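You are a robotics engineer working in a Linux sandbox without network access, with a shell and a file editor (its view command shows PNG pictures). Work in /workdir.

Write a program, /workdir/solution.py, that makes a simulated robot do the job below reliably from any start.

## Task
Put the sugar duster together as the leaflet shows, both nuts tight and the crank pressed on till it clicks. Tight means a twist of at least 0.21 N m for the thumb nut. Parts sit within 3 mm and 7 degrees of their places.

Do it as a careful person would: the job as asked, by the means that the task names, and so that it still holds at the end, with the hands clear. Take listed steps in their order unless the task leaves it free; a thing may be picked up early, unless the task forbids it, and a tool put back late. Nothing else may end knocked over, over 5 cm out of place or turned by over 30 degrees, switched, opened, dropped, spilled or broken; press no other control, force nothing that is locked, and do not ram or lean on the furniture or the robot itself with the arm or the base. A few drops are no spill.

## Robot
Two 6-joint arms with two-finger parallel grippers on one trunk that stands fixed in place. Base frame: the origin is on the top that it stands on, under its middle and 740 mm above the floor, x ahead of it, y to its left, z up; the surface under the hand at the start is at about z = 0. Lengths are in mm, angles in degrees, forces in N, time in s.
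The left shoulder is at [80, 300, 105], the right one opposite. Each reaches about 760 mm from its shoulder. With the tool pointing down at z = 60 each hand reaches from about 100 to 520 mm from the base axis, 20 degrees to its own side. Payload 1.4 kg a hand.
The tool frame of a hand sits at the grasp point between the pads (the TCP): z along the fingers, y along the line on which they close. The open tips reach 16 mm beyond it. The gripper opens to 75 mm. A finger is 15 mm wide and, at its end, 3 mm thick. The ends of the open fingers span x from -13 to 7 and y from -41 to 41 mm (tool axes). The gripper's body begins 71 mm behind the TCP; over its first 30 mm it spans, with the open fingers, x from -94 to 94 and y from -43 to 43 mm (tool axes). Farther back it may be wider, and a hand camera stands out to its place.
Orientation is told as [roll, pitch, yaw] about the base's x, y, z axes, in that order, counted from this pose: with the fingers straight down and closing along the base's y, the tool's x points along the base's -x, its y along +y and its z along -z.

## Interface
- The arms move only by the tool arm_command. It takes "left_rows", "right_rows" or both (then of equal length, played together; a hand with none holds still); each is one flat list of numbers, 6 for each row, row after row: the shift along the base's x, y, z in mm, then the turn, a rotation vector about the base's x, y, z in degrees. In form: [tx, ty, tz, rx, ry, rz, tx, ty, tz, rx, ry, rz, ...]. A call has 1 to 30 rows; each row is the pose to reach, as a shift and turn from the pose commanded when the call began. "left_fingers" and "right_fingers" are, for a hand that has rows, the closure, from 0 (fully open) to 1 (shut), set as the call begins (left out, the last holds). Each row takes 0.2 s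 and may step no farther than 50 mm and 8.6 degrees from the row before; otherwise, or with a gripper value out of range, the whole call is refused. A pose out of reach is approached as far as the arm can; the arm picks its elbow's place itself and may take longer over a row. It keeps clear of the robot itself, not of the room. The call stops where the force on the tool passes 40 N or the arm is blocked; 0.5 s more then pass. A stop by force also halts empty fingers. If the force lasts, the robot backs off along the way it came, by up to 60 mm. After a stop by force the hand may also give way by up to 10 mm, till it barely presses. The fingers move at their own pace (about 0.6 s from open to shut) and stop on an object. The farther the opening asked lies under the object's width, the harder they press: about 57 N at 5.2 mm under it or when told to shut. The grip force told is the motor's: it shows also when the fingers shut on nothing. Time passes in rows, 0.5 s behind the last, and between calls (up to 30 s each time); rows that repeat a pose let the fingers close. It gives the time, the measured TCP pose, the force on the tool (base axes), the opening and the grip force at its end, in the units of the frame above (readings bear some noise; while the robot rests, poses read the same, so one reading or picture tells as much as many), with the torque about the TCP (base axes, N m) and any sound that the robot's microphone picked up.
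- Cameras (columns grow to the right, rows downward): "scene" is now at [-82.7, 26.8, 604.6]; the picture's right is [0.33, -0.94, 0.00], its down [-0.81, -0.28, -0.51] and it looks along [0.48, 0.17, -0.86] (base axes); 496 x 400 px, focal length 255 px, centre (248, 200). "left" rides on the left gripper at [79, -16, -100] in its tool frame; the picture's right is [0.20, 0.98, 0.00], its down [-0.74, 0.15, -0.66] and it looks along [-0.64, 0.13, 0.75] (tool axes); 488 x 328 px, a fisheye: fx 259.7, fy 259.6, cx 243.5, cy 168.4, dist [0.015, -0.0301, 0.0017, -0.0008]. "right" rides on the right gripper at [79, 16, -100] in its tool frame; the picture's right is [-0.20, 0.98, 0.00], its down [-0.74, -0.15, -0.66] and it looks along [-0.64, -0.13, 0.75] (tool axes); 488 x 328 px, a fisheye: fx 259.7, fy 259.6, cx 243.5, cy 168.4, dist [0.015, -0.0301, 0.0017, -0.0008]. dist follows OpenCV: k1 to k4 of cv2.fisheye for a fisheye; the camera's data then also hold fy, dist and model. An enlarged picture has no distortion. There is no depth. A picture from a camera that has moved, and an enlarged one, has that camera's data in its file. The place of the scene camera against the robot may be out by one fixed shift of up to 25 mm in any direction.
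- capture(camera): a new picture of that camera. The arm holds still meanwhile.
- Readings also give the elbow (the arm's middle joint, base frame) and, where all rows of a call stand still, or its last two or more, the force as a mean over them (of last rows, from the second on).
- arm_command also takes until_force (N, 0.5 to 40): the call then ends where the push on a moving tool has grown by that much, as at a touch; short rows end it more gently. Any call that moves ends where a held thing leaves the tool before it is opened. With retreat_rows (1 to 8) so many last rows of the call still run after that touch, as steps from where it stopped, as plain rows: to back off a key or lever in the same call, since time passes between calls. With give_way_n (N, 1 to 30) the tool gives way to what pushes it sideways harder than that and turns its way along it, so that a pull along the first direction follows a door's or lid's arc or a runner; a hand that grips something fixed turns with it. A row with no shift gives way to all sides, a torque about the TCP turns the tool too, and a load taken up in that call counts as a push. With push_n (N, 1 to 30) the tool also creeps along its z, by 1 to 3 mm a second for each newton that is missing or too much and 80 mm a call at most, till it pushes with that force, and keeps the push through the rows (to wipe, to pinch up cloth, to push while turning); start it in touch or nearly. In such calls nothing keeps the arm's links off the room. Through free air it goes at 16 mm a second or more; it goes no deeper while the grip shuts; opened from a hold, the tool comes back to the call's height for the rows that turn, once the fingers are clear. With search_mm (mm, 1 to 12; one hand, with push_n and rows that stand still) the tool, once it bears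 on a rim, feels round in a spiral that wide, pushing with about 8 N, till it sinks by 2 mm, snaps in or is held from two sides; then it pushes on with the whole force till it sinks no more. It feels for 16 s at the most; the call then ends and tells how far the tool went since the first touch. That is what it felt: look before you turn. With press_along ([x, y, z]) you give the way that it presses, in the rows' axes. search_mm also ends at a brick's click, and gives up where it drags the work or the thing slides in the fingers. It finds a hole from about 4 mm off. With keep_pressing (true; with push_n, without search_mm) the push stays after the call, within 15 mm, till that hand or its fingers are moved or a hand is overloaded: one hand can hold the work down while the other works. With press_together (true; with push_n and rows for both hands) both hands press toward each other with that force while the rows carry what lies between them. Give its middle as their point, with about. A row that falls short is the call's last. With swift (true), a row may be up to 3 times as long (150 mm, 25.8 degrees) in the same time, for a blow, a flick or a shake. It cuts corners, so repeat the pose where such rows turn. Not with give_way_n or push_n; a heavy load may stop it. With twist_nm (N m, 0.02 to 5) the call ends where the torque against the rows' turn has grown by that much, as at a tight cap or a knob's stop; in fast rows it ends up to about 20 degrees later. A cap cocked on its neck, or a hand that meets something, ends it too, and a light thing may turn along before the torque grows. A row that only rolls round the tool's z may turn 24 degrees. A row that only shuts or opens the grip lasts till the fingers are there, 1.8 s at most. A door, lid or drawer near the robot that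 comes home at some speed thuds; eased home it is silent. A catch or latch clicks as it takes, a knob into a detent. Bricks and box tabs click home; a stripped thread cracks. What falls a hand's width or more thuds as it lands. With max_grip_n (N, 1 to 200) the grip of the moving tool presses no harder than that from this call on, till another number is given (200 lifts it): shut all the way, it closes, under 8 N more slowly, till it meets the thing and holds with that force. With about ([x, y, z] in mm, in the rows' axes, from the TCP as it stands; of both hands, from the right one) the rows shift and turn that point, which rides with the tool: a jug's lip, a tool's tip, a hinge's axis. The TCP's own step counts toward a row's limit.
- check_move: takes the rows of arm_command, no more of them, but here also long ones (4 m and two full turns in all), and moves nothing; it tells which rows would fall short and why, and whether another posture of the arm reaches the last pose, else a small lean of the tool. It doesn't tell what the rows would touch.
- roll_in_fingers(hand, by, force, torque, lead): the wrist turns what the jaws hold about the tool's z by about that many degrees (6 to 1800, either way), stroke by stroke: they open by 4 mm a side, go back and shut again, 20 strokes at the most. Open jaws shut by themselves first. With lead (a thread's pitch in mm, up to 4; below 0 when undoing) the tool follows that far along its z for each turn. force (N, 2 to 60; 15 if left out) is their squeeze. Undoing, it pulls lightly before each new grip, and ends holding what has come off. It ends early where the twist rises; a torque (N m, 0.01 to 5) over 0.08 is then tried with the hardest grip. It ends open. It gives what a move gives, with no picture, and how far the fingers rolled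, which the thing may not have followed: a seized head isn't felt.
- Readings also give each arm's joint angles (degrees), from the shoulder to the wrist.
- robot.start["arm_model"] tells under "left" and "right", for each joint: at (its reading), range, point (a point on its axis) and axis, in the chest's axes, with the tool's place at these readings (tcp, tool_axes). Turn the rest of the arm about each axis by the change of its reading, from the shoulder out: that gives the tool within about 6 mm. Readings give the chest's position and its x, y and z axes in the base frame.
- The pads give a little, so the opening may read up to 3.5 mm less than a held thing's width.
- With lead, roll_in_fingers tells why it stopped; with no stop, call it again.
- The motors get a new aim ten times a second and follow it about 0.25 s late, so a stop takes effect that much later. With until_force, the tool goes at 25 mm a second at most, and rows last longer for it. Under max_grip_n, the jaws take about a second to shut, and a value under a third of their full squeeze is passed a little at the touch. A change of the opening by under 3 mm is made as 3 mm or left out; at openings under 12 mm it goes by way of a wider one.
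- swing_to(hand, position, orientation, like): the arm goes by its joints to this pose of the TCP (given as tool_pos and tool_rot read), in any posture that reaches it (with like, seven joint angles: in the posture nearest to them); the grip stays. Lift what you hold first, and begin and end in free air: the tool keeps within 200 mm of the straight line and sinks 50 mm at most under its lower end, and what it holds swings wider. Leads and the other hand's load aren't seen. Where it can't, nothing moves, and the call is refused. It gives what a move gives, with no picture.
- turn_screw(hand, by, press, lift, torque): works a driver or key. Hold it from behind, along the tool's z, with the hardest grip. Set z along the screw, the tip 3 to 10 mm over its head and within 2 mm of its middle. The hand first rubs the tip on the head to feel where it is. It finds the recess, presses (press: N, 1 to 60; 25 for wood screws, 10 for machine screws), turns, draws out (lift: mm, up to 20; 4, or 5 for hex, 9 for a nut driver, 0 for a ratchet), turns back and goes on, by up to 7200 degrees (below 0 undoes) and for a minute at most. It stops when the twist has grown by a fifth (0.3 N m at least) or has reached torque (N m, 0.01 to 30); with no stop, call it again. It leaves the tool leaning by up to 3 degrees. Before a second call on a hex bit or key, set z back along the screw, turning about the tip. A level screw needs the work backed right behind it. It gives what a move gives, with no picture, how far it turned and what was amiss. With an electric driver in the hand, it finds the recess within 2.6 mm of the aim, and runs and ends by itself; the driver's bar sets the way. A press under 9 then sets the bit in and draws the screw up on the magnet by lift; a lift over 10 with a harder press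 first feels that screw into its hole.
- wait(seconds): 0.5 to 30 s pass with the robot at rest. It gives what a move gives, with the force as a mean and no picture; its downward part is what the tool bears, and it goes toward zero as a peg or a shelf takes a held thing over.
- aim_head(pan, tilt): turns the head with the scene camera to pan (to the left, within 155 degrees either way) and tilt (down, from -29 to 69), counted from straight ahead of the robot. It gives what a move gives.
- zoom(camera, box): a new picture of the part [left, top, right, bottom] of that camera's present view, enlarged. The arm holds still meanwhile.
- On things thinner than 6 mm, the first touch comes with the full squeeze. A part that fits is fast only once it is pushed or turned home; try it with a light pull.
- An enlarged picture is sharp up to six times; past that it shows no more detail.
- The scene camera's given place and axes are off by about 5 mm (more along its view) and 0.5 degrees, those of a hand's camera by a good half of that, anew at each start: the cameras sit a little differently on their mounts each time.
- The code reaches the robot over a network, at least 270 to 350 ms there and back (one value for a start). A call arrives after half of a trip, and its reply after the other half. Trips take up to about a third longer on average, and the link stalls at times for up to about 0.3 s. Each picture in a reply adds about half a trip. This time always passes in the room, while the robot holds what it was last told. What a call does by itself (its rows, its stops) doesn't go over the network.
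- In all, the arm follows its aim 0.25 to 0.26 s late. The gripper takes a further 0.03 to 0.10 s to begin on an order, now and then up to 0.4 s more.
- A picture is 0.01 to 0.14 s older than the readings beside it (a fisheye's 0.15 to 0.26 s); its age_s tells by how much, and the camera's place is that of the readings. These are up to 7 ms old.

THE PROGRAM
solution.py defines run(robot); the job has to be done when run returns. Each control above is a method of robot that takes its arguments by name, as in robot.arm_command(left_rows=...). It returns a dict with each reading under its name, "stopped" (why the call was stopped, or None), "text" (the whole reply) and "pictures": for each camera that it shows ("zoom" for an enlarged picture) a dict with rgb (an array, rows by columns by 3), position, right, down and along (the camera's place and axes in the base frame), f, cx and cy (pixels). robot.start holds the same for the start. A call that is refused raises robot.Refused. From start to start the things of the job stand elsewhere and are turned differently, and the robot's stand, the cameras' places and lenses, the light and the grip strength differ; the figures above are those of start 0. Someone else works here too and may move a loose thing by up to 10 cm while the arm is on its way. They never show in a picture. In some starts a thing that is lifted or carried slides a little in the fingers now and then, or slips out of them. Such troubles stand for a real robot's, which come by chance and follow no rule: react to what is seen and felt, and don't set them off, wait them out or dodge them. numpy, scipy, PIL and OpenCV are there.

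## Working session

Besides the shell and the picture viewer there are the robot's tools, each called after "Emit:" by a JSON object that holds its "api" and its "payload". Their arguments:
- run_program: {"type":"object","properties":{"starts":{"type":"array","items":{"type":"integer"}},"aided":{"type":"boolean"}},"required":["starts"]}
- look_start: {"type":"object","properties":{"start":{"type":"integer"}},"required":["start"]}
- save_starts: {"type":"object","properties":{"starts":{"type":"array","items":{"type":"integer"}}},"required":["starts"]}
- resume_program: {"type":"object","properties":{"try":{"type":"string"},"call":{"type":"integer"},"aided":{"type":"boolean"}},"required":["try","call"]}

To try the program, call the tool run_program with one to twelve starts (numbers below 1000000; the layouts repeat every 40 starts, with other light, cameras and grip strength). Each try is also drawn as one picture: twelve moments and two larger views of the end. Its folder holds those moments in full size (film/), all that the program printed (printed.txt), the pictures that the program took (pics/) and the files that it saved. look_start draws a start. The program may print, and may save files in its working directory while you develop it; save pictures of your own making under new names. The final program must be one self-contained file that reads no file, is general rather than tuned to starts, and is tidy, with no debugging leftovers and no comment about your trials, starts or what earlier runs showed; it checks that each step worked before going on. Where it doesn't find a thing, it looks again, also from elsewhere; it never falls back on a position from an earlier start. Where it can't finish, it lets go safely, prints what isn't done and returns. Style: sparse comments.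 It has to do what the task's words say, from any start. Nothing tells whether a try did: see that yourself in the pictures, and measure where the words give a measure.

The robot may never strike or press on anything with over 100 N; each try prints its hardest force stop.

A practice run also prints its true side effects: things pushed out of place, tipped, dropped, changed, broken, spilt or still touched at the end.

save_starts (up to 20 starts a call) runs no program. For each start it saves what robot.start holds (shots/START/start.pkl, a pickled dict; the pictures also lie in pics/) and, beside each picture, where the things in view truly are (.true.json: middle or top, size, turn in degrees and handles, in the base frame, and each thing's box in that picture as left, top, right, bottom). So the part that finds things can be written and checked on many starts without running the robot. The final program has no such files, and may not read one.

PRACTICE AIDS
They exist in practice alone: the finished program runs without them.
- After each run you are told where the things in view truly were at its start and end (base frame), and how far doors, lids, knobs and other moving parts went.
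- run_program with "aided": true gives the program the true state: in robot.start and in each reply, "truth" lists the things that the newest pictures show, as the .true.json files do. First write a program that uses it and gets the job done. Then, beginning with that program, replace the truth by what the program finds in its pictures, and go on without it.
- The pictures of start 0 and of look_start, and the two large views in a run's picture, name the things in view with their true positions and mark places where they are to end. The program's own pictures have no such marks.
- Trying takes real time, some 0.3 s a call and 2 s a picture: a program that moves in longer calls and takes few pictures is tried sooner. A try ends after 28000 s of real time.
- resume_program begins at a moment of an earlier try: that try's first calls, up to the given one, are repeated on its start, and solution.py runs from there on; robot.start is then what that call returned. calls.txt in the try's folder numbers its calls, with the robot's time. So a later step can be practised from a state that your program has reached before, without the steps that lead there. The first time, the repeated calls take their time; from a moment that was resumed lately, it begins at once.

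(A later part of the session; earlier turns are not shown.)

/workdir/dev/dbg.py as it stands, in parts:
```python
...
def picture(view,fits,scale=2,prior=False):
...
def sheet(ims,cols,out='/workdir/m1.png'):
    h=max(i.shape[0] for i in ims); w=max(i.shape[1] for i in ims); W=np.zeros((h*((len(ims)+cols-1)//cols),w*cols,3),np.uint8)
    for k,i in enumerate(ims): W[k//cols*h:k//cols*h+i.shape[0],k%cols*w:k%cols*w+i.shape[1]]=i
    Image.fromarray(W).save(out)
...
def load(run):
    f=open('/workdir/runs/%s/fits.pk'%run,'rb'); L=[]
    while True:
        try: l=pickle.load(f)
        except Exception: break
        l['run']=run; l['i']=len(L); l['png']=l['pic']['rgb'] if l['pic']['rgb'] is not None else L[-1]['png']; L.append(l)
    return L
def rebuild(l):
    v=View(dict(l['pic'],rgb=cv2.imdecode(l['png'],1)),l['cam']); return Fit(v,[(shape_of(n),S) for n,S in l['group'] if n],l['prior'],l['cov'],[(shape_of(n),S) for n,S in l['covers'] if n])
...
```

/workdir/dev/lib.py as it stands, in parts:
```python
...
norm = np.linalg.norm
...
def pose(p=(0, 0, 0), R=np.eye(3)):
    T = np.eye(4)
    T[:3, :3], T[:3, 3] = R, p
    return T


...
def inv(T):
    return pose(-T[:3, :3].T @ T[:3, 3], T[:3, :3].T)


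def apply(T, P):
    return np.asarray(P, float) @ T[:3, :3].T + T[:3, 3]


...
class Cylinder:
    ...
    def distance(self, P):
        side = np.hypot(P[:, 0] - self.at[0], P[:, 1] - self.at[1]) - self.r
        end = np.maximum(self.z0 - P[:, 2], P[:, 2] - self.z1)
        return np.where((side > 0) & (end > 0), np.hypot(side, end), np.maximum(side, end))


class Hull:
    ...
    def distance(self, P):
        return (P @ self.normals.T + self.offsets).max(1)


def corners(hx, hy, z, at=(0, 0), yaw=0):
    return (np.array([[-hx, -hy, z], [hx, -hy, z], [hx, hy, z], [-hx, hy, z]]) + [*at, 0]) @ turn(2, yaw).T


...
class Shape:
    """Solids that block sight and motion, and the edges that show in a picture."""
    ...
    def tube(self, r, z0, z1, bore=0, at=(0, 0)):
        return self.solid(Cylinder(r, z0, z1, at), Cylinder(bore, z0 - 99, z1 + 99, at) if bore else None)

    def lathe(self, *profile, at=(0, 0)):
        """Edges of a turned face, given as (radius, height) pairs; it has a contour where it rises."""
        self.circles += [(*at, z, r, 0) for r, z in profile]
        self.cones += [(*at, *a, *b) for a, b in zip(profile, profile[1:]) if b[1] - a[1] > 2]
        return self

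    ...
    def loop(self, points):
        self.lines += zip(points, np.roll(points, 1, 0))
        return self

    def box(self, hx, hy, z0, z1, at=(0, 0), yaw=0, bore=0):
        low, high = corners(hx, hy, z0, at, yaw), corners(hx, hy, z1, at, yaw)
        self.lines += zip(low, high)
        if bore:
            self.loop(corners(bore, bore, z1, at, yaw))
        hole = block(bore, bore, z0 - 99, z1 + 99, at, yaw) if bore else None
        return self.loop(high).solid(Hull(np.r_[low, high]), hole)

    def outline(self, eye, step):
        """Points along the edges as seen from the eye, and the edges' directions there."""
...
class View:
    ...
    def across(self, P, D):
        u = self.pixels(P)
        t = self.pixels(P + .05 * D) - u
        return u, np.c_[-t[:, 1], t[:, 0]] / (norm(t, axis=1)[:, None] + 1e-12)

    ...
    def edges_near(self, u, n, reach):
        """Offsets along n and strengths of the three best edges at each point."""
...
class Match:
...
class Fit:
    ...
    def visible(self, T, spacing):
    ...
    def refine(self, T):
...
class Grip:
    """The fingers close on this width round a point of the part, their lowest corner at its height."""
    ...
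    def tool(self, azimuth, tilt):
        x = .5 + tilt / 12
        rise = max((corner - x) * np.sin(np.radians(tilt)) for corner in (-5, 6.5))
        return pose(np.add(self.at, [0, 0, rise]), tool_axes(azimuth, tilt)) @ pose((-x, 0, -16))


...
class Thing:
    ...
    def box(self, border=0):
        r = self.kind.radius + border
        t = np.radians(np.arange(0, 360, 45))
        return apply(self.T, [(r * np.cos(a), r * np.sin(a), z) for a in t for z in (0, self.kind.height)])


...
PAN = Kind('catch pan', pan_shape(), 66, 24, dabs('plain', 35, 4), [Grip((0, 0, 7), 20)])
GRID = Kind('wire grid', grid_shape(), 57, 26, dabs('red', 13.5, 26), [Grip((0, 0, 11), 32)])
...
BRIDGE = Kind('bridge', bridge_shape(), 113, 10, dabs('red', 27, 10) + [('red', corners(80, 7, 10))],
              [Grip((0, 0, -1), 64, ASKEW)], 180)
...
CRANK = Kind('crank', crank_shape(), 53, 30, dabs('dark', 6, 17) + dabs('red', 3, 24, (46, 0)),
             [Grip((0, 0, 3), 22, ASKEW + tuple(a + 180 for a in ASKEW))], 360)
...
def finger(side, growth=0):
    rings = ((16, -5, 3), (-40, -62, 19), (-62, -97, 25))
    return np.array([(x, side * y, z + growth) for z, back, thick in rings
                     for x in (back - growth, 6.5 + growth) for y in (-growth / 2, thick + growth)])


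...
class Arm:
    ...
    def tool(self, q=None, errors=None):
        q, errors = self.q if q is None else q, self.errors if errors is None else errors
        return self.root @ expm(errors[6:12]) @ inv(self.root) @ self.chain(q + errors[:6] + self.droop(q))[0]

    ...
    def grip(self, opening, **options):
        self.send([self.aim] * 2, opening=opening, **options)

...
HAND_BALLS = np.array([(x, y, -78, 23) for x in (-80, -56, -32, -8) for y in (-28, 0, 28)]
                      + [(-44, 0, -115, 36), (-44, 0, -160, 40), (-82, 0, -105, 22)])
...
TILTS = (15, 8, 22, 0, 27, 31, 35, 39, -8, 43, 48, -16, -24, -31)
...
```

View /workdir/m1.png

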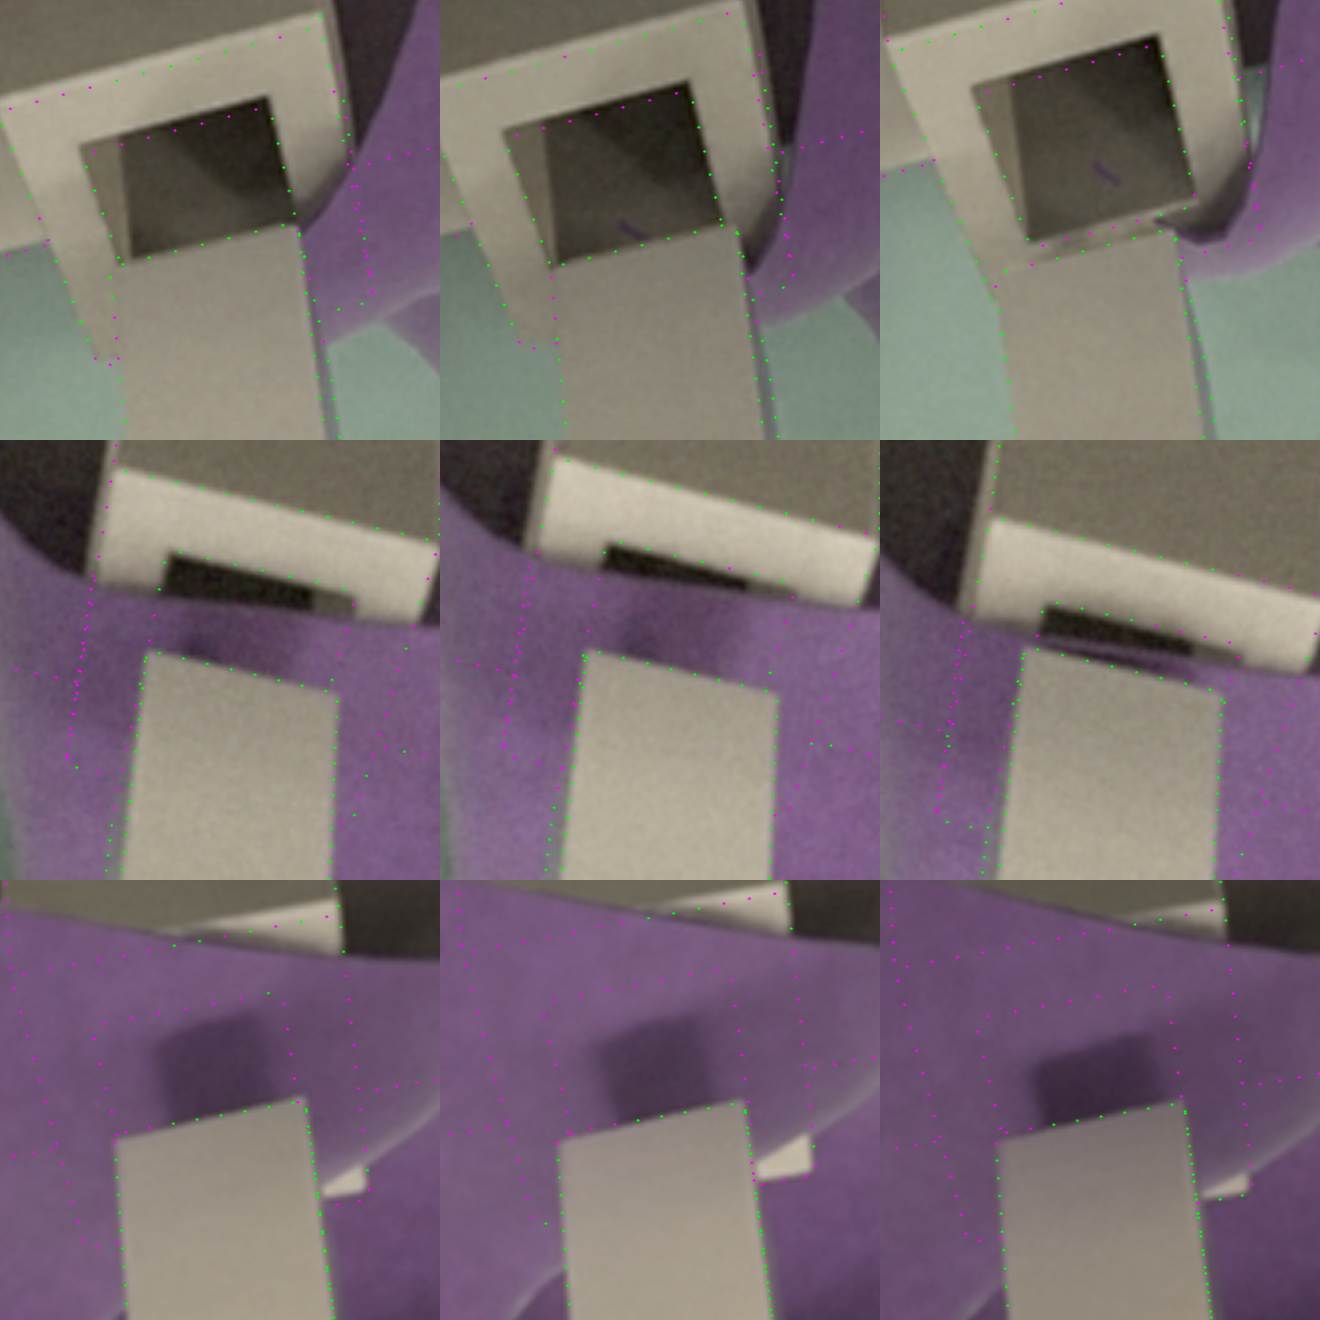

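```bash
cd /workdir && for s in 0 3 5 6 9 10 12 13 14 7 15; do echo -n "$s: "; awk '/over gate/{n++} /^DONE/{printf "%s:%d ", $NF, n; n=0} /^column/{printf "[%s t%s] ",$2,$6}' runs/034_start$s/log.txt; echo; done | cut -c1-260; sed -n 124,150p runs/034_start12/log.txt | cut -c1-170; echo ...; sed -n 255,275p runs/034_start12/log.txt | cut -c1-170
```

```text
0: ring:1 pan:1 grid:1 [left t22] column:1 [left t22] column:1 bridge:1 nut:1 nut:1 collar:1 tube:1 cup:1 paddle:1 lid:2 bush:2 crank:1 
3: ring:1 pan:1 grid:1 [left t22] column:1 [left t22] column:1 bridge:1 nut:1 nut:1 collar:1 tube:1 cup:2 paddle:1 lid:2 bush:2 crank:2 
5: ring:1 pan:1 grid:1 [right t35] column:1 [left t15] column:1 
6: ring:1 pan:1 grid:1 [right t39] column:1 [left t39] column:1 bridge:1 nut:1 nut:1 collar:1 tube:1 cup:1 paddle:1 lid:2 bush:2 crank:2 
9: ring:1 pan:1 grid:1 [left t22] column:1 [left t22] column:1 bridge:4 nut:1 nut:1 collar:1 tube:1 cup:1 paddle:1 lid:2 
10: ring:1 pan:1 grid:1 [left t22] column:1 [left t22] column:1 bridge:1 nut:1 nut:1 collar:1 tube:1 cup:1 paddle:1 lid:2 bush:2 crank:1 
12: ring:1 pan:1 grid:1 [right t35] [right t43] column:11 [right t22] column:1 bridge:1 nut:1 nut:1 collar:1 tube:1 cup:1 paddle:1 lid:2 bush:2 crank:1 
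13: ring:1 pan:1 grid:1 [left t22] column:1 [left t22] column:1 bridge:1 nut:1 nut:1 collar:1 tube:1 cup:1 paddle:1 lid:2 bush:2 crank:1 
14: ring:1 pan:1 grid:1 [left t22] column:1 [left t22] column:1 bridge:1 nut:1 nut:1 collar:1 tube:1 cup:1 paddle:1 lid:2 bush:2 crank:1 
7: ring:1 pan:1 grid:1 [left t22] [left t22] [left t22] [left t48] [left t22] [left t48] 
15: ring:1 pan:1 grid:1 [right t27] [right t31] [right t22] [right t48] [right t35] [right t22] 
  assembly 0.78/570 [-0.12  2.16  0.49 -0.02 -0.05 -0.23]
  load 0.83/198 [-0.03 -0.07  0.01 -0.12  0.02 -0.02]
  load 0.81/206 [ 0.04 -0.05 -0.   -0.01  0.04 -0.1 ]
     nudge [ 0.    0.    1.15 -1.23  0.   -0.63] got [ 0.17  0.03  0.85 -1.01 -0.02 -0.59] miss [-0.19 -1.63 -1.21  0.17  0.09 -0.91]
     nudge [ 0.    0.    1.19 -0.97  0.62  0.8 ] got [ 0.15  0.    0.91 -0.69  1.02  0.6 ] miss [ 0.07  0.94 -1.48  0.77  0.19 -0.07]
     nudge [0.   0.   0.   0.   0.   0.53] got [ 0.01 -0.04  0.03 -0.01 -0.02  0.29] miss [-0.04  0.39 -1.63  0.6   0.28  0.15]
     nudge [0.  0.  0.  0.  0.  0.3] got [ 0.01  0.01  0.02  0.01 -0.    0.31] miss [-0.11 -0.13 -1.43  0.44  0.32  0.39]
  over gate [-0.11 -0.13 -3.93  0.44  0.32  0.39]
     nudge [ 0.    0.    1.78 -1.72  0.    0.  ] got [ 0.03 -0.24  1.29 -2.28  0.09  0.  ] miss [-5.77 -1.07 -5.65  0.27  1.53  0.42]
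  sink to 26.5 at 31.33 [-12.61   0.03 -31.33   0.13   2.64   0.25] [2.7 0.2 5.5]
  sink to 26.5 at 30.97 [ -5.03  -0.64 -30.97   0.32   1.24  -0.03] [-5.7 -1.7  0.1]
  sink to 26.5 at 31.06 [ -2.11  -0.73 -31.06   0.17   0.75   0.38] [-2.3 -0.5  1.7]
  sink to 26.5 at 31.04 [ -1.58  -1.1  -31.04   0.05   0.67   0.61] [-1.9  0.7  2.9]
  assembly 0.81/615 [ 0.35 -0.16  0.33 -0.04 -0.1  -0.08]
  load 0.82/206 [-0.07 -0.06  0.02 -0.03  0.04  0.04]
     nudge [ 0.    0.75  0.   -0.36  0.   -1.13] got [ 0.25  0.7   0.01 -0.3   0.02 -0.69] miss [ 0.2  -2.63 -0.29  0.18 -0.43 -0.7 ]
     nudge [0.   0.64 0.   0.   0.83 0.72] got [ 0.02  0.35 -0.03  0.    0.89  0.59] miss [-0.45  0.16 -2.48  0.7  -0.44  0.19]
  over gate [-0.45  0.16 -4.98  0.7  -0.44  0.19]
     nudge [ 0.    1.24  0.   -0.2   0.    0.  ] got [ 0.03  0.58 -0.05  0.   -0.01  0.01] miss [-0.08 -0.07 -5.06  0.79 -0.96  0.16]
  sink to 26.5 at 31.39 [ -3.01   0.96 -31.39   0.3    0.99  -0.11] [5.3 2.4 4.8]
  sink to 26.5 at 30.54 [ -2.18  -0.26 -30.54   0.38   0.82  -0.2 ] [-4.4 -1.1  1.6]
  sink to 26.5 at 30.65 [ -2.42   0.24 -30.65   0.42   0.74   0.16] [-6.7 -1.5  0.4]
  sink to 26.5 at 30.64 [ -2.4    0.08 -30.64   0.41   0.68   0.34] [-4.8 -2.6  1.7]
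  assembly 0.79/605 [-0.17  0.03  0.22 -0.04 -0.09 -0.01]
  load 0.83/204 [ 0.04 -0.02 -0.01 -0.04 -0.05  0.03]
     nudge [0.   0.93 0.   0.   0.53 0.  ] got [ 0.22  0.75 -0.02  0.02  0.4   0.  ] miss [-0.02 -2.32 -1.34  0.11 -0.31 -0.11]
     nudge [0.   0.76 0.   0.   0.69 0.54] got [ 0.07  0.93 -0.05  0.03  0.42  0.4 ] miss [ 0.32 -1.51  0.94  0.44 -1.03  0.34]
...
  over gate [-0.03 -0.16 -5.08 -0.63 -0.75  1.03]
     nudge [ 0.    1.29  0.   -0.27  0.    0.  ] got [-0.02  0.72 -0.08 -0.39  0.16 -0.08] miss [-1.82  0.39 -5.18 -0.4  -0.98  1.08]
  sink to 26.5 at 31.57 [ -3.68  -0.27 -31.57  -0.18   0.91  -0.16] [5.6 1.2 3.8]
  sink to 26.5 at 30.86 [ -2.88  -0.15 -30.86  -0.11   0.66  -0.17] [-5.3 -0.9  2.6]
  sink to 26.5 at 30.99 [ -2.76   3.18 -30.99   0.39   0.68   0.55] [-4.  -1.5  0.6]
  sink to 26.5 at 30.81 [ -2.22   4.09 -30.81   0.63   0.58   0.85] [-5.  -2.   0.4]
  assembly 0.73/506 [-0.11  0.24  0.7   0.02 -0.06  0.08]
  load 0.82/194 [ 0.43 -0.    0.18  0.   -0.21  0.07]
     nudge [ 0.    0.89  0.    0.   -0.39  0.  ] got [-0.08  1.14 -0.17  0.1  -0.62  0.01] miss [-0.06 -0.35  0.86  0.07 -0.75 -0.01]
     nudge [0.   0.6  0.   0.   0.21 0.38] got [-0.04  0.61 -0.02  0.04  0.42  0.38] miss [ 0.13  1.23  0.9   0.31 -1.16  0.55]
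     nudge [0.   0.   0.   0.   0.   0.61] got [-0.06 -0.07  0.02  0.   -0.11  0.61] miss [-0.29  0.24  0.59 -0.16 -0.96  0.99]
  over gate [-0.29  0.24 -1.91 -0.16 -0.96  0.99]
     nudge [0.   0.73 0.   0.   0.   0.3 ] got [ 0.13  0.24 -0.08  0.2   0.08  0.21] miss [ 0.45 -0.51 -4.39 -0.13 -1.23  1.07]
  sink to 26.5 at 27.61 [  1.06  -1.11 -27.61  -0.12   0.08   0.03] [5.4 1.8 2.2]
  sink to 26.5 at 22.22 [  1.57  -1.18 -22.22   0.06  -0.64  -0.28] [6.3 3.  1.3]
  sink to 2.5 at 1.33 [ 1.22 -0.61 -1.33  0.2  -0.15 -0.37] [-0.6  0.   2.9]
   TRUTH square column [ 485. -249.   76.] -114.0 {'tilt': 0}
  assembly 0.67/357 [ 0.37  0.56 -0.04 -0.    0.02  0.01]
  column 0.88/208 [-0.91  0.3   1.49  0.19  0.    0.1 ]
  PLACED [   0.91   -0.3     1.49    0.01   -0.31 -179.9 ]
DONE column
```

```bash
cd /workdir && cat > /tmp/g1.py <<'EOF'
exec(open('/workdir/dev/off.py').read())
F={s:Hull(finger(s,0)) for s in(-1,1)}
def gap(kind,grip,az,tilt,skip):
    P=np.vstack([kind.shape.outline(np.array(e),1.5)[0] for e in([0,0,999],[999,0,20],[0,999,20])])
    P=P[norm(P[:,:2]-grip.at[:2],axis=1)>skip]
    G=inv(grip.tool(az,tilt)); Q=apply(G,P); g=99
    for o in(grip.width,grip.width+9,min(grip.width+18,75)):
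        for s in(-1,1): g=min(g,F[s].distance(Q-[0,s*o/2,0]).min())
    B=HAND_BALLS; g=min(g,(norm(Q[:,None]-B[:,:3],axis=2)-B[:,3]).min())
    return g
def table(kind,grip,azs,skip):
    print(kind.name,grip.at,'tilts',sorted(TILTS))
    for az in azs: print('%4d'%az,' '.join('%5.1f'%gap(kind,grip,az,t,skip) for t in sorted(TILTS)))
table(CRANK,Grip((0,0,3),22),(0,15,25,35,145,160,170,180),12.5)
table(CRANK,Grip((0,0,8.5),22),(0,30,60,90,110,130,150,165,180),12.5)
table(PAN,PAN.grips[0],(0,),12)
table(GRID,GRID.grips[0],(0,),18)
table(BRIDGE,BRIDGE.grips[0],(0,20,28,35,42,48),34)
table(BRIDGE,Grip((0,0,2),64),(0,20,28,35,42,48),34)
EOF
python3 /tmp/g1.py; grep -h "^crank\|^hopper bridge\|^bridge\|^catch" runs/034_start*/log.txt | cut -c1-60
```

```text
crank (0, 0, 3) tilts [-31, -24, -16, -8, 0, 8, 15, 22, 27, 31, 35, 39, 43, 48]
   0   3.0   3.0   3.0   3.1   5.0   5.0   5.0   5.0   5.0   5.0   5.0   5.3   6.0   6.7
  15  -7.3  -6.9  -6.6  -3.8   1.1   1.9   2.3   2.4   2.7   2.9   3.5   4.1   4.7   5.3
  25  -7.8  -7.0  -6.4  -5.2  -0.7   0.6   0.8   0.9   1.5   2.1   2.6   3.1   3.5   4.0
  35  -7.3  -7.0  -6.2  -5.6  -3.3  -0.9  -0.4  -0.1   0.6   1.1   1.5   1.9   2.2   2.6
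 145   0.9   0.0  -0.4  -0.4  -0.2  -0.0   0.2   0.3   0.4   0.4   0.4   0.3   0.2   0.0
 160   2.3   1.5   1.7   2.3   2.6   2.7   2.8   2.9   2.8   2.8   2.7   2.5   2.2   1.9
 170   3.1   3.1   3.2   3.8   4.1   4.2   4.3   4.3   4.2   4.1   3.9   3.7   3.4   3.1
 180   5.0   5.0   5.0   5.0   5.3   5.4   5.5   5.4   5.3   5.1   5.0   5.0   5.0   5.0
crank (0, 0, 8.5) tilts [-31, -24, -16, -8, 0, 8, 15, 22, 27, 31, 35, 39, 43, 48]
   0   3.0   3.0   3.0   5.0   5.0   5.9   6.5   7.1   8.0   8.6   9.2   9.6  10.0  10.4
  30  -6.8  -6.3  -5.2  -2.2   2.0   3.2   4.4   5.4   5.9   6.3   6.6   6.8   6.9   7.0
  60   1.5   1.5   1.5   1.4   1.5   2.3   2.8   3.0   3.1   3.0   2.9   2.8   2.6   2.3
  90   2.0   2.2   2.2   1.9   1.5   1.4   1.8   2.5   3.0   3.4   3.7   3.9   4.1   4.2
 110   1.7   2.0   2.1   1.9   1.5   1.9   2.0   1.9   1.8   1.6   1.5   1.3   1.1   1.1
 130   3.9   3.8   3.3   2.5   1.5   1.4   1.4   1.3   1.2   1.4   1.1   1.4   1.7   0.3
 150   6.1   5.4   4.4   3.1   1.5   1.7   2.5   3.3   3.8   4.1   4.4   4.6   4.7   4.8
 165   7.4   6.5   5.1   3.5   3.4   4.3   5.0   5.7   6.0   6.3   6.5   6.6   6.6   6.5
 180   8.4   7.3   5.7   5.0   5.3   6.2   6.9   7.5   7.8   8.0   8.1   8.1   8.0   7.8
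catch pan (0, 0, 7) tilts [-31, -24, -16, -8, 0, 8, 15, 22, 27, 31, 35, 39, 43, 48]
   0  -3.9   2.1   8.3  13.3  17.7  22.0  25.1  24.2  23.6  22.1  21.3  20.2  18.6  17.0
wire grid (0, 0, 11) tilts [-31, -24, -16, -8, 0, 8, 15, 22, 27, 31, 35, 39, 43, 48]
   0   2.6   2.7   2.6   2.6   2.7   2.4   2.4   2.3   2.2   2.1   2.3   2.0   2.2   2.2
bridge (0, 0, -1) tilts [-31, -24, -16, -8, 0, 8, 15, 22, 27, 31, 35, 39, 43, 48]
   0   8.1  19.0  19.0  19.0  19.0  19.0  19.0  19.4  20.8  19.5  19.0  19.0  19.0  19.0
  20  -2.2   1.5   4.3   6.1   7.6   8.7  11.4  13.8  15.1  14.0  12.8  11.5  10.1   8.7
  28  -4.6  -1.4   1.1   3.0   4.3   5.9   8.5  10.7  12.0  11.0  10.0   8.8   7.6   5.9
  35  -5.0  -3.3  -1.3   0.3   1.9   3.4   5.7   7.7   8.9   8.1   7.2   6.2   5.1   3.6
  42  -4.3  -3.9  -3.3  -1.9  -0.6   0.7   2.6   4.4   5.5   4.9   4.1   3.3   2.4   1.2
  48  -3.9  -3.5  -3.1  -2.9  -2.9  -1.1  -0.1   1.4   2.4   2.1   1.4   0.7  -0.1  -0.7
bridge (0, 0, 2) tilts [-31, -24, -16, -8, 0, 8, 15, 22, 27, 31, 35, 39, 43, 48]
   0  11.1  19.0  19.0  19.0  19.0  19.0  19.0  20.8  22.2  21.0  19.8  19.0  19.0  19.0
  20  -0.1   3.1   5.6   7.2   8.2  10.5  13.1  15.2  16.4  15.6  14.5  13.4  12.2  10.5
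  28  -2.3   0.4   2.5   4.1   5.4   7.9  10.2  12.1  13.2  12.6  11.7  10.7   9.6   8.1
  35  -3.6  -1.5   0.4   2.0   2.8   5.4   7.4   9.1  10.1   9.6   8.9   8.1   7.1   5.9
  42  -3.9  -3.0  -1.3  -0.3   0.7   2.6   4.3   5.8   6.7   6.5   5.9   5.2   4.4   3.4
  48  -3.2  -3.1  -2.9  -1.9  -1.3   0.1   1.6   2.8   3.6   3.6   3.1   2.6   2.0   1.1
catch pan left cost 1.2 tilt 15 38 227.9
bridge right cost 7.1 tilt 39 75 443.0
crank left cost 5.3 tilt 31 40 1567.5
catch pan left cost 1.2 tilt 15 38 221.8
bridge right cost 9.0 tilt 39 75 428.0
crank right cost 7.3 tilt 48 40 1466.7
crank right cost 8.6 tilt 48 40 1533.3
catch pan right cost 2.2 tilt 22 38 224.7
bridge right cost 9.6 tilt 43 75 726.8
crank right cost 5.9 tilt 31 40 2302.7
catch pan left cost 1.1 tilt 15 38 242.6
bridge right cost 7.6 tilt 39 75 461.5
crank left cost 6.8 tilt 39 40 2229.2
catch pan left cost 1.3 tilt 15 38 276.1
bridge right cost 7.5 tilt 39 75 479.7
crank left cost 5.6 tilt 43 40 1913.7
catch pan right cost 1.4 tilt 15 38 274.6
catch pan left cost 1.2 tilt 15 38 223.8
bridge right cost 7.5 tilt 39 75 455.2
crank left cost 6.1 tilt 35 40 1886.2
catch pan left cost 2.7 tilt 22 38 262.6
catch pan right cost 2.1 tilt 22 38 246.8
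bridge right cost 8.3 tilt 39 75 481.4
crank right cost 6.7 tilt 35 40 1611.1
catch pan left cost 1.4 tilt 15 38 270.5
catch pan left cost 1.2 tilt 15 38 220.5
bridge right cost 8.6 tilt 43 75 450.1
```

```bash
cd /workdir && cp -r src /tmp/src_034 && ls runs | tr '\n' ' ' | cut -c1-1500; echo; cat runs/034_start11/log.txt | tail -25 | cut -c1-200; grep -n "found\|search\|TROUBLE" runs/034_start5/log.txt | head -50 | cut -c1-120
```

```text
001_start0 003_start0 004_start0 005_start1 005_start4 006_start1 007_start1 007_start2 007_start3 008_start1 009_start1 009_start3 009_start4 009_start8 010_start1 010_start3 011_start1 011_start3 011_start4 012_start1 012_start3 012_start4 012_start41 013_start0 013_start1 013_start7 014_start0 014_start10 014_start12 014_start13 014_start15 014_start18 014_start2 014_start3 014_start4 014_start5 014_start6 014_start7 015_start0 016_start15 017_start3 018_start3 019_start3 020_start3 021_start3 022_start3 023_start3 024_start3 025_start3 026_start3 027_start3 028_start0 028_start1 028_start2 028_start4 029_start2 030_start2 031_start2 032_start0 032_start1 032_start2 032_start4 032_start8 033_start0 034_start0 034_start10 034_start11 034_start12 034_start13 034_start14 034_start15 034_start3 034_start5 034_start6 034_start7 034_start9 

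found spout collar [129.04 -25.5    2.49] 0.92/111
found sieve cup [ 285.01 -267.49    2.47] 0.92/75
found catch pan [290.11 564.18   2.55] 0.88/193
found thumb nut [340.15 414.92   2.48] 0.97/30
found thumb nut [429.6  423.11   2.5 ] 1.00/29
found column [496.15 400.18   3.96] 0.88/89
found bush [ 360.18 -195.99    2.47] 0.88/32
found crank [401.97 -87.25   2.51] 0.76/70
found column [494.5  458.25   4.08] 0.72/86
found wire grid [448.07 575.89   2.47] 0.64/312
found paddle [363.05  -0.49   2.47] 0.67/79
Traceback (most recent call last):
  File "solution.py", line 1905, in run
    job=JOB[0]=Job(robot); job.survey(); compare(job); checkpoint(job,'survey')
                           ~~~~~~~~~~^^
  File "solution.py", line 1207, in survey
    self.calibrate(arm)
    ~~~~~~~~~~~~~~^^^^^
  File "solution.py", line 1083, in calibrate
    self.travel(arm, options[choice], opening=75)
    ~~~~~~~~~~~^^^^^^^^^^^^^^^^^^^^^^^^^^^^^^^^^^
  File "solution.py", line 1036, in travel
    raise Trouble('there is no clear way for the arm')
<run_path>.Trouble: there is no clear way for the arm

3:found thumb nut [213.48  29.43   2.48] 1.00/37
4:found thumb nut [250.51  58.11   2.48] 1.00/36
5:found wire grid [209.47 209.24   2.44] 0.86/494
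6:found lid [ 598.81 -338.75    2.47] 0.98/45
7:found catch pan [ 96.45 102.33   2.53] 0.88/280
8:found sieve cup [ 433.93 -443.84    2.43] 0.92/73
9:found bridge [ 706.37 -229.76   11.98] 0.89/146
10:found bush [ 506.71 -286.31    2.5 ] 0.91/32
11:found bearing ring [ 88.67 -68.73   2.48] 0.88/50
12:found column [352.39 131.56   3.98] 0.85/109
13:found spout collar [ 608.81 -461.4     2.47] 0.83/86
14:found column [314.56 175.02   4.  ] 0.77/110
15:found crank [ 560.92 -280.93    2.5 ] 0.70/70
16:found hopper tube [ 638.84 -527.16    2.51] 0.67/55
18:search right [ 145. -390.    0.]
19:search right [ 100. -590.    0.]
20:search right [ 210. -290.    0.]
21:search right [ 360. -560.    0.]
22:search right [  60. -720.    0.]
23:search right [ 540. -450.    0.]
24:search right [ 390. -250.    0.]
25:search right [190. -80.   0.]
178:TROUBLE no hand can take the bridge to its place 497.4
180:search right [ 145. -390.    0.]
181:search right [ 100. -590.    0.]
182:search right [ 210. -290.    0.]
183:search right [ 360. -560.    0.]
184:search right [  60. -720.    0.]
185:search right [ 540. -450.    0.]
186:search right [ 390. -250.    0.]
187:search right [190. -80.   0.]
188:TROUBLE no hand can take the bridge to its place 626.5
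190:search right [ 145. -390.    0.]
191:search right [ 100. -590.    0.]
192:search right [ 210. -290.    0.]
193:search right [ 360. -560.    0.]
194:search right [  60. -720.    0.]
195:search right [ 540. -450.    0.]
196:found paddle [ 694.86 -363.22    2.52] 0.73/114
197:TROUBLE no hand can take the bridge to its place 741.4
199:TROUBLE no hand can take the bridge to its place 741.4
201:TROUBLE no hand can take the bridge to its place 741.4
203:TROUBLE no hand can take the bridge to its place 741.4
```

```bash
cd /workdir && cat > /tmp/c1.py <<'EOF'
import sys; sys.path.insert(0,'/workdir/dev')
from dbg import *
S=[]
for s in (3,10,13,14):
    L=[l for l in load('034_start%d'%s) if l['group'][0][0]=='CRANK']
    print(s,' '.join('%.2f/%d'%(l['share'],l['count']) for l in L))
    S+=[min(L[3:7],key=lambda l:l['share'])]
ims=[]
for l in S:
    f=rebuild(l); ims.append(picture(f.view,[(f,Match(l['T']))],1.5))
sheet(ims,2)
EOF
python3 /tmp/c1.py
```

```text
3 0.62/102 0.83/172 0.82/157 0.78/151 0.75/264 0.73/83 0.83/100 0.79/100 0.84/99 0.71/252 0.50/303
10 0.64/103 0.65/136 0.63/134 0.57/253 0.61/186 0.53/224 0.53/152 0.62/198 0.59/224 0.64/154 0.57/277 0.57/224 0.61/179 0.58/252 0.64/182 0.55/262 0.66/180 0.57/258
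13 0.81/175 0.64/131 0.94/47 0.77/141 0.54/306 0.56/255 0.61/197 0.60/299 0.69/199 0.60/295 0.62/283 0.72/262
14 0.70/157 0.78/143 0.77/173 0.81/145 0.79/132 0.69/260 0.72/126 0.75/146 0.73/150 0.78/258 0.70/265
```

View /workdir/m1.png

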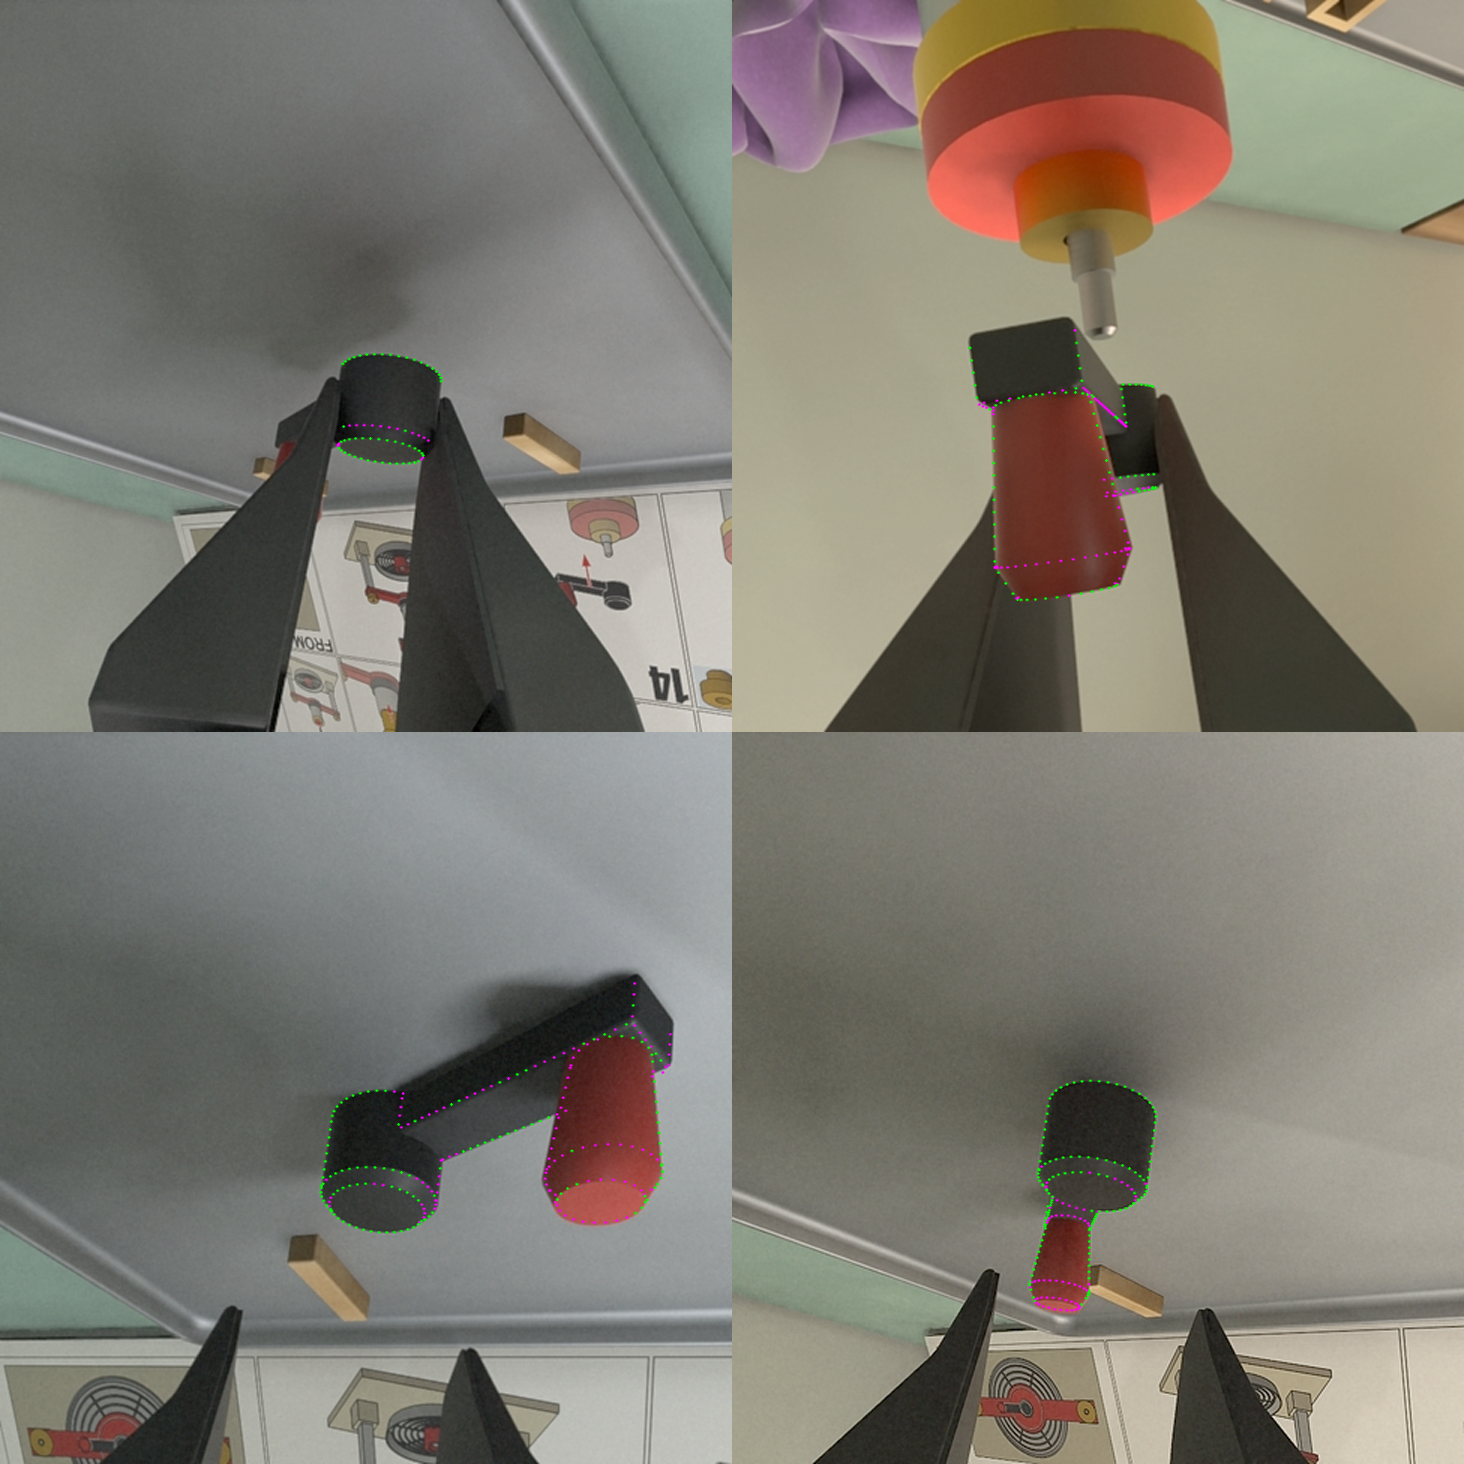

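```bash
cd /workdir && cat > /tmp/c2.py <<'EOF'
import sys; sys.path.insert(0,'/workdir/dev')
from dbg import *
S=[]
for s in (0,3,6,10,12,13,14):
    L=[l for l in load('034_start%d'%s) if l['group'][0][0]=='CRANK' and l['share']>.55 and l['count']>140]
    S+=L[::max(1,len(L)//4)][:4]
F=[(rebuild(l),l['T']) for l in S]; print(len(F))
def shape(p,mid=False,low=True):
    r0,r1,z1,r2,z2,x,half,top,end,h1,h2,rh=p
    s=(Shape().tube(11,0,h1).tube(rh-.1,15,h2).lathe((11,0),(11,h1),(rh,h2))
       .box((end-9)/2,half,0,top,((end+9)/2,0)).tube(min(r0,r2)-.1,top,z2,at=(x,0)).tube(r1-.5,22,26,at=(x,0)).lathe((r0,top),(r1,z1),(r2,z2),at=(x,0)))
    if low: s.loop(corners((end-9)/2,half,0,((end+9)/2,0)))
    if not mid: del s.circles[-2]
    return s
def score(sh):
    out=[]
    for f,T in F:
        f.group=[(sh,pose())]; m=f.refine(T); P,D=f.visible(m.T,4); u,n=f.view.across(apply(m.T,P),D@m.T[:3,:3].T); off,_=f.view.edges_near(u,n,2)
        out.append((np.mean(np.exp(-np.abs(off).min(1)**2/1.)),m.share))
    return np.mean(out,0),np.min(out,0)[1]
p=np.array([5.7,8,25.5,6,29.5,46,6,7,52,15.2,17.3,9.1])
print(score(shape(p,True,False)),score(shape(p,False,False)),score(shape(p)))
best=score(shape(p))[0][0]
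for step in(.5,.25):
  for rep in range(2):
    for i in range(len(p)):
        for d in(step,-step):
            q=p.copy(); q[i]+=d; s=score(shape(q))[0][0]
            if s>best: best,p=s,q; break
    print(p,score(shape(p)),flush=True)
EOF
timeout 550 python3 /tmp/c2.py
```

```text
27
(array([0.63, 0.7 ]), np.float64(0.5575221238938053)) (array([0.67, 0.75]), np.float64(0.5991379310344828)) (array([0.67, 0.75]), np.float64(0.5812274368231047))
[ 5.7  8.  25.   6.  29.5 46.   6.   7.5 52.5 15.2 17.3  9.1] (array([0.68, 0.77]), np.float64(0.6263157894736842))
[ 5.7  8.  25.   6.  30.  46.   6.   7.5 52.5 15.2 17.3  9.1] (array([0.71, 0.79]), np.float64(0.6296296296296297))
[ 5.95  8.   25.25  6.   30.   46.    5.75  7.5  52.5  15.2  17.3   9.1 ] (array([0.74, 0.81]), np.float64(0.5914893617021276))
[ 5.95  8.   25.5   6.   30.   45.75  5.75  7.5  52.25 15.2  17.05  9.1 ] (array([0.75, 0.82]), np.float64(0.6926406926406926))
```

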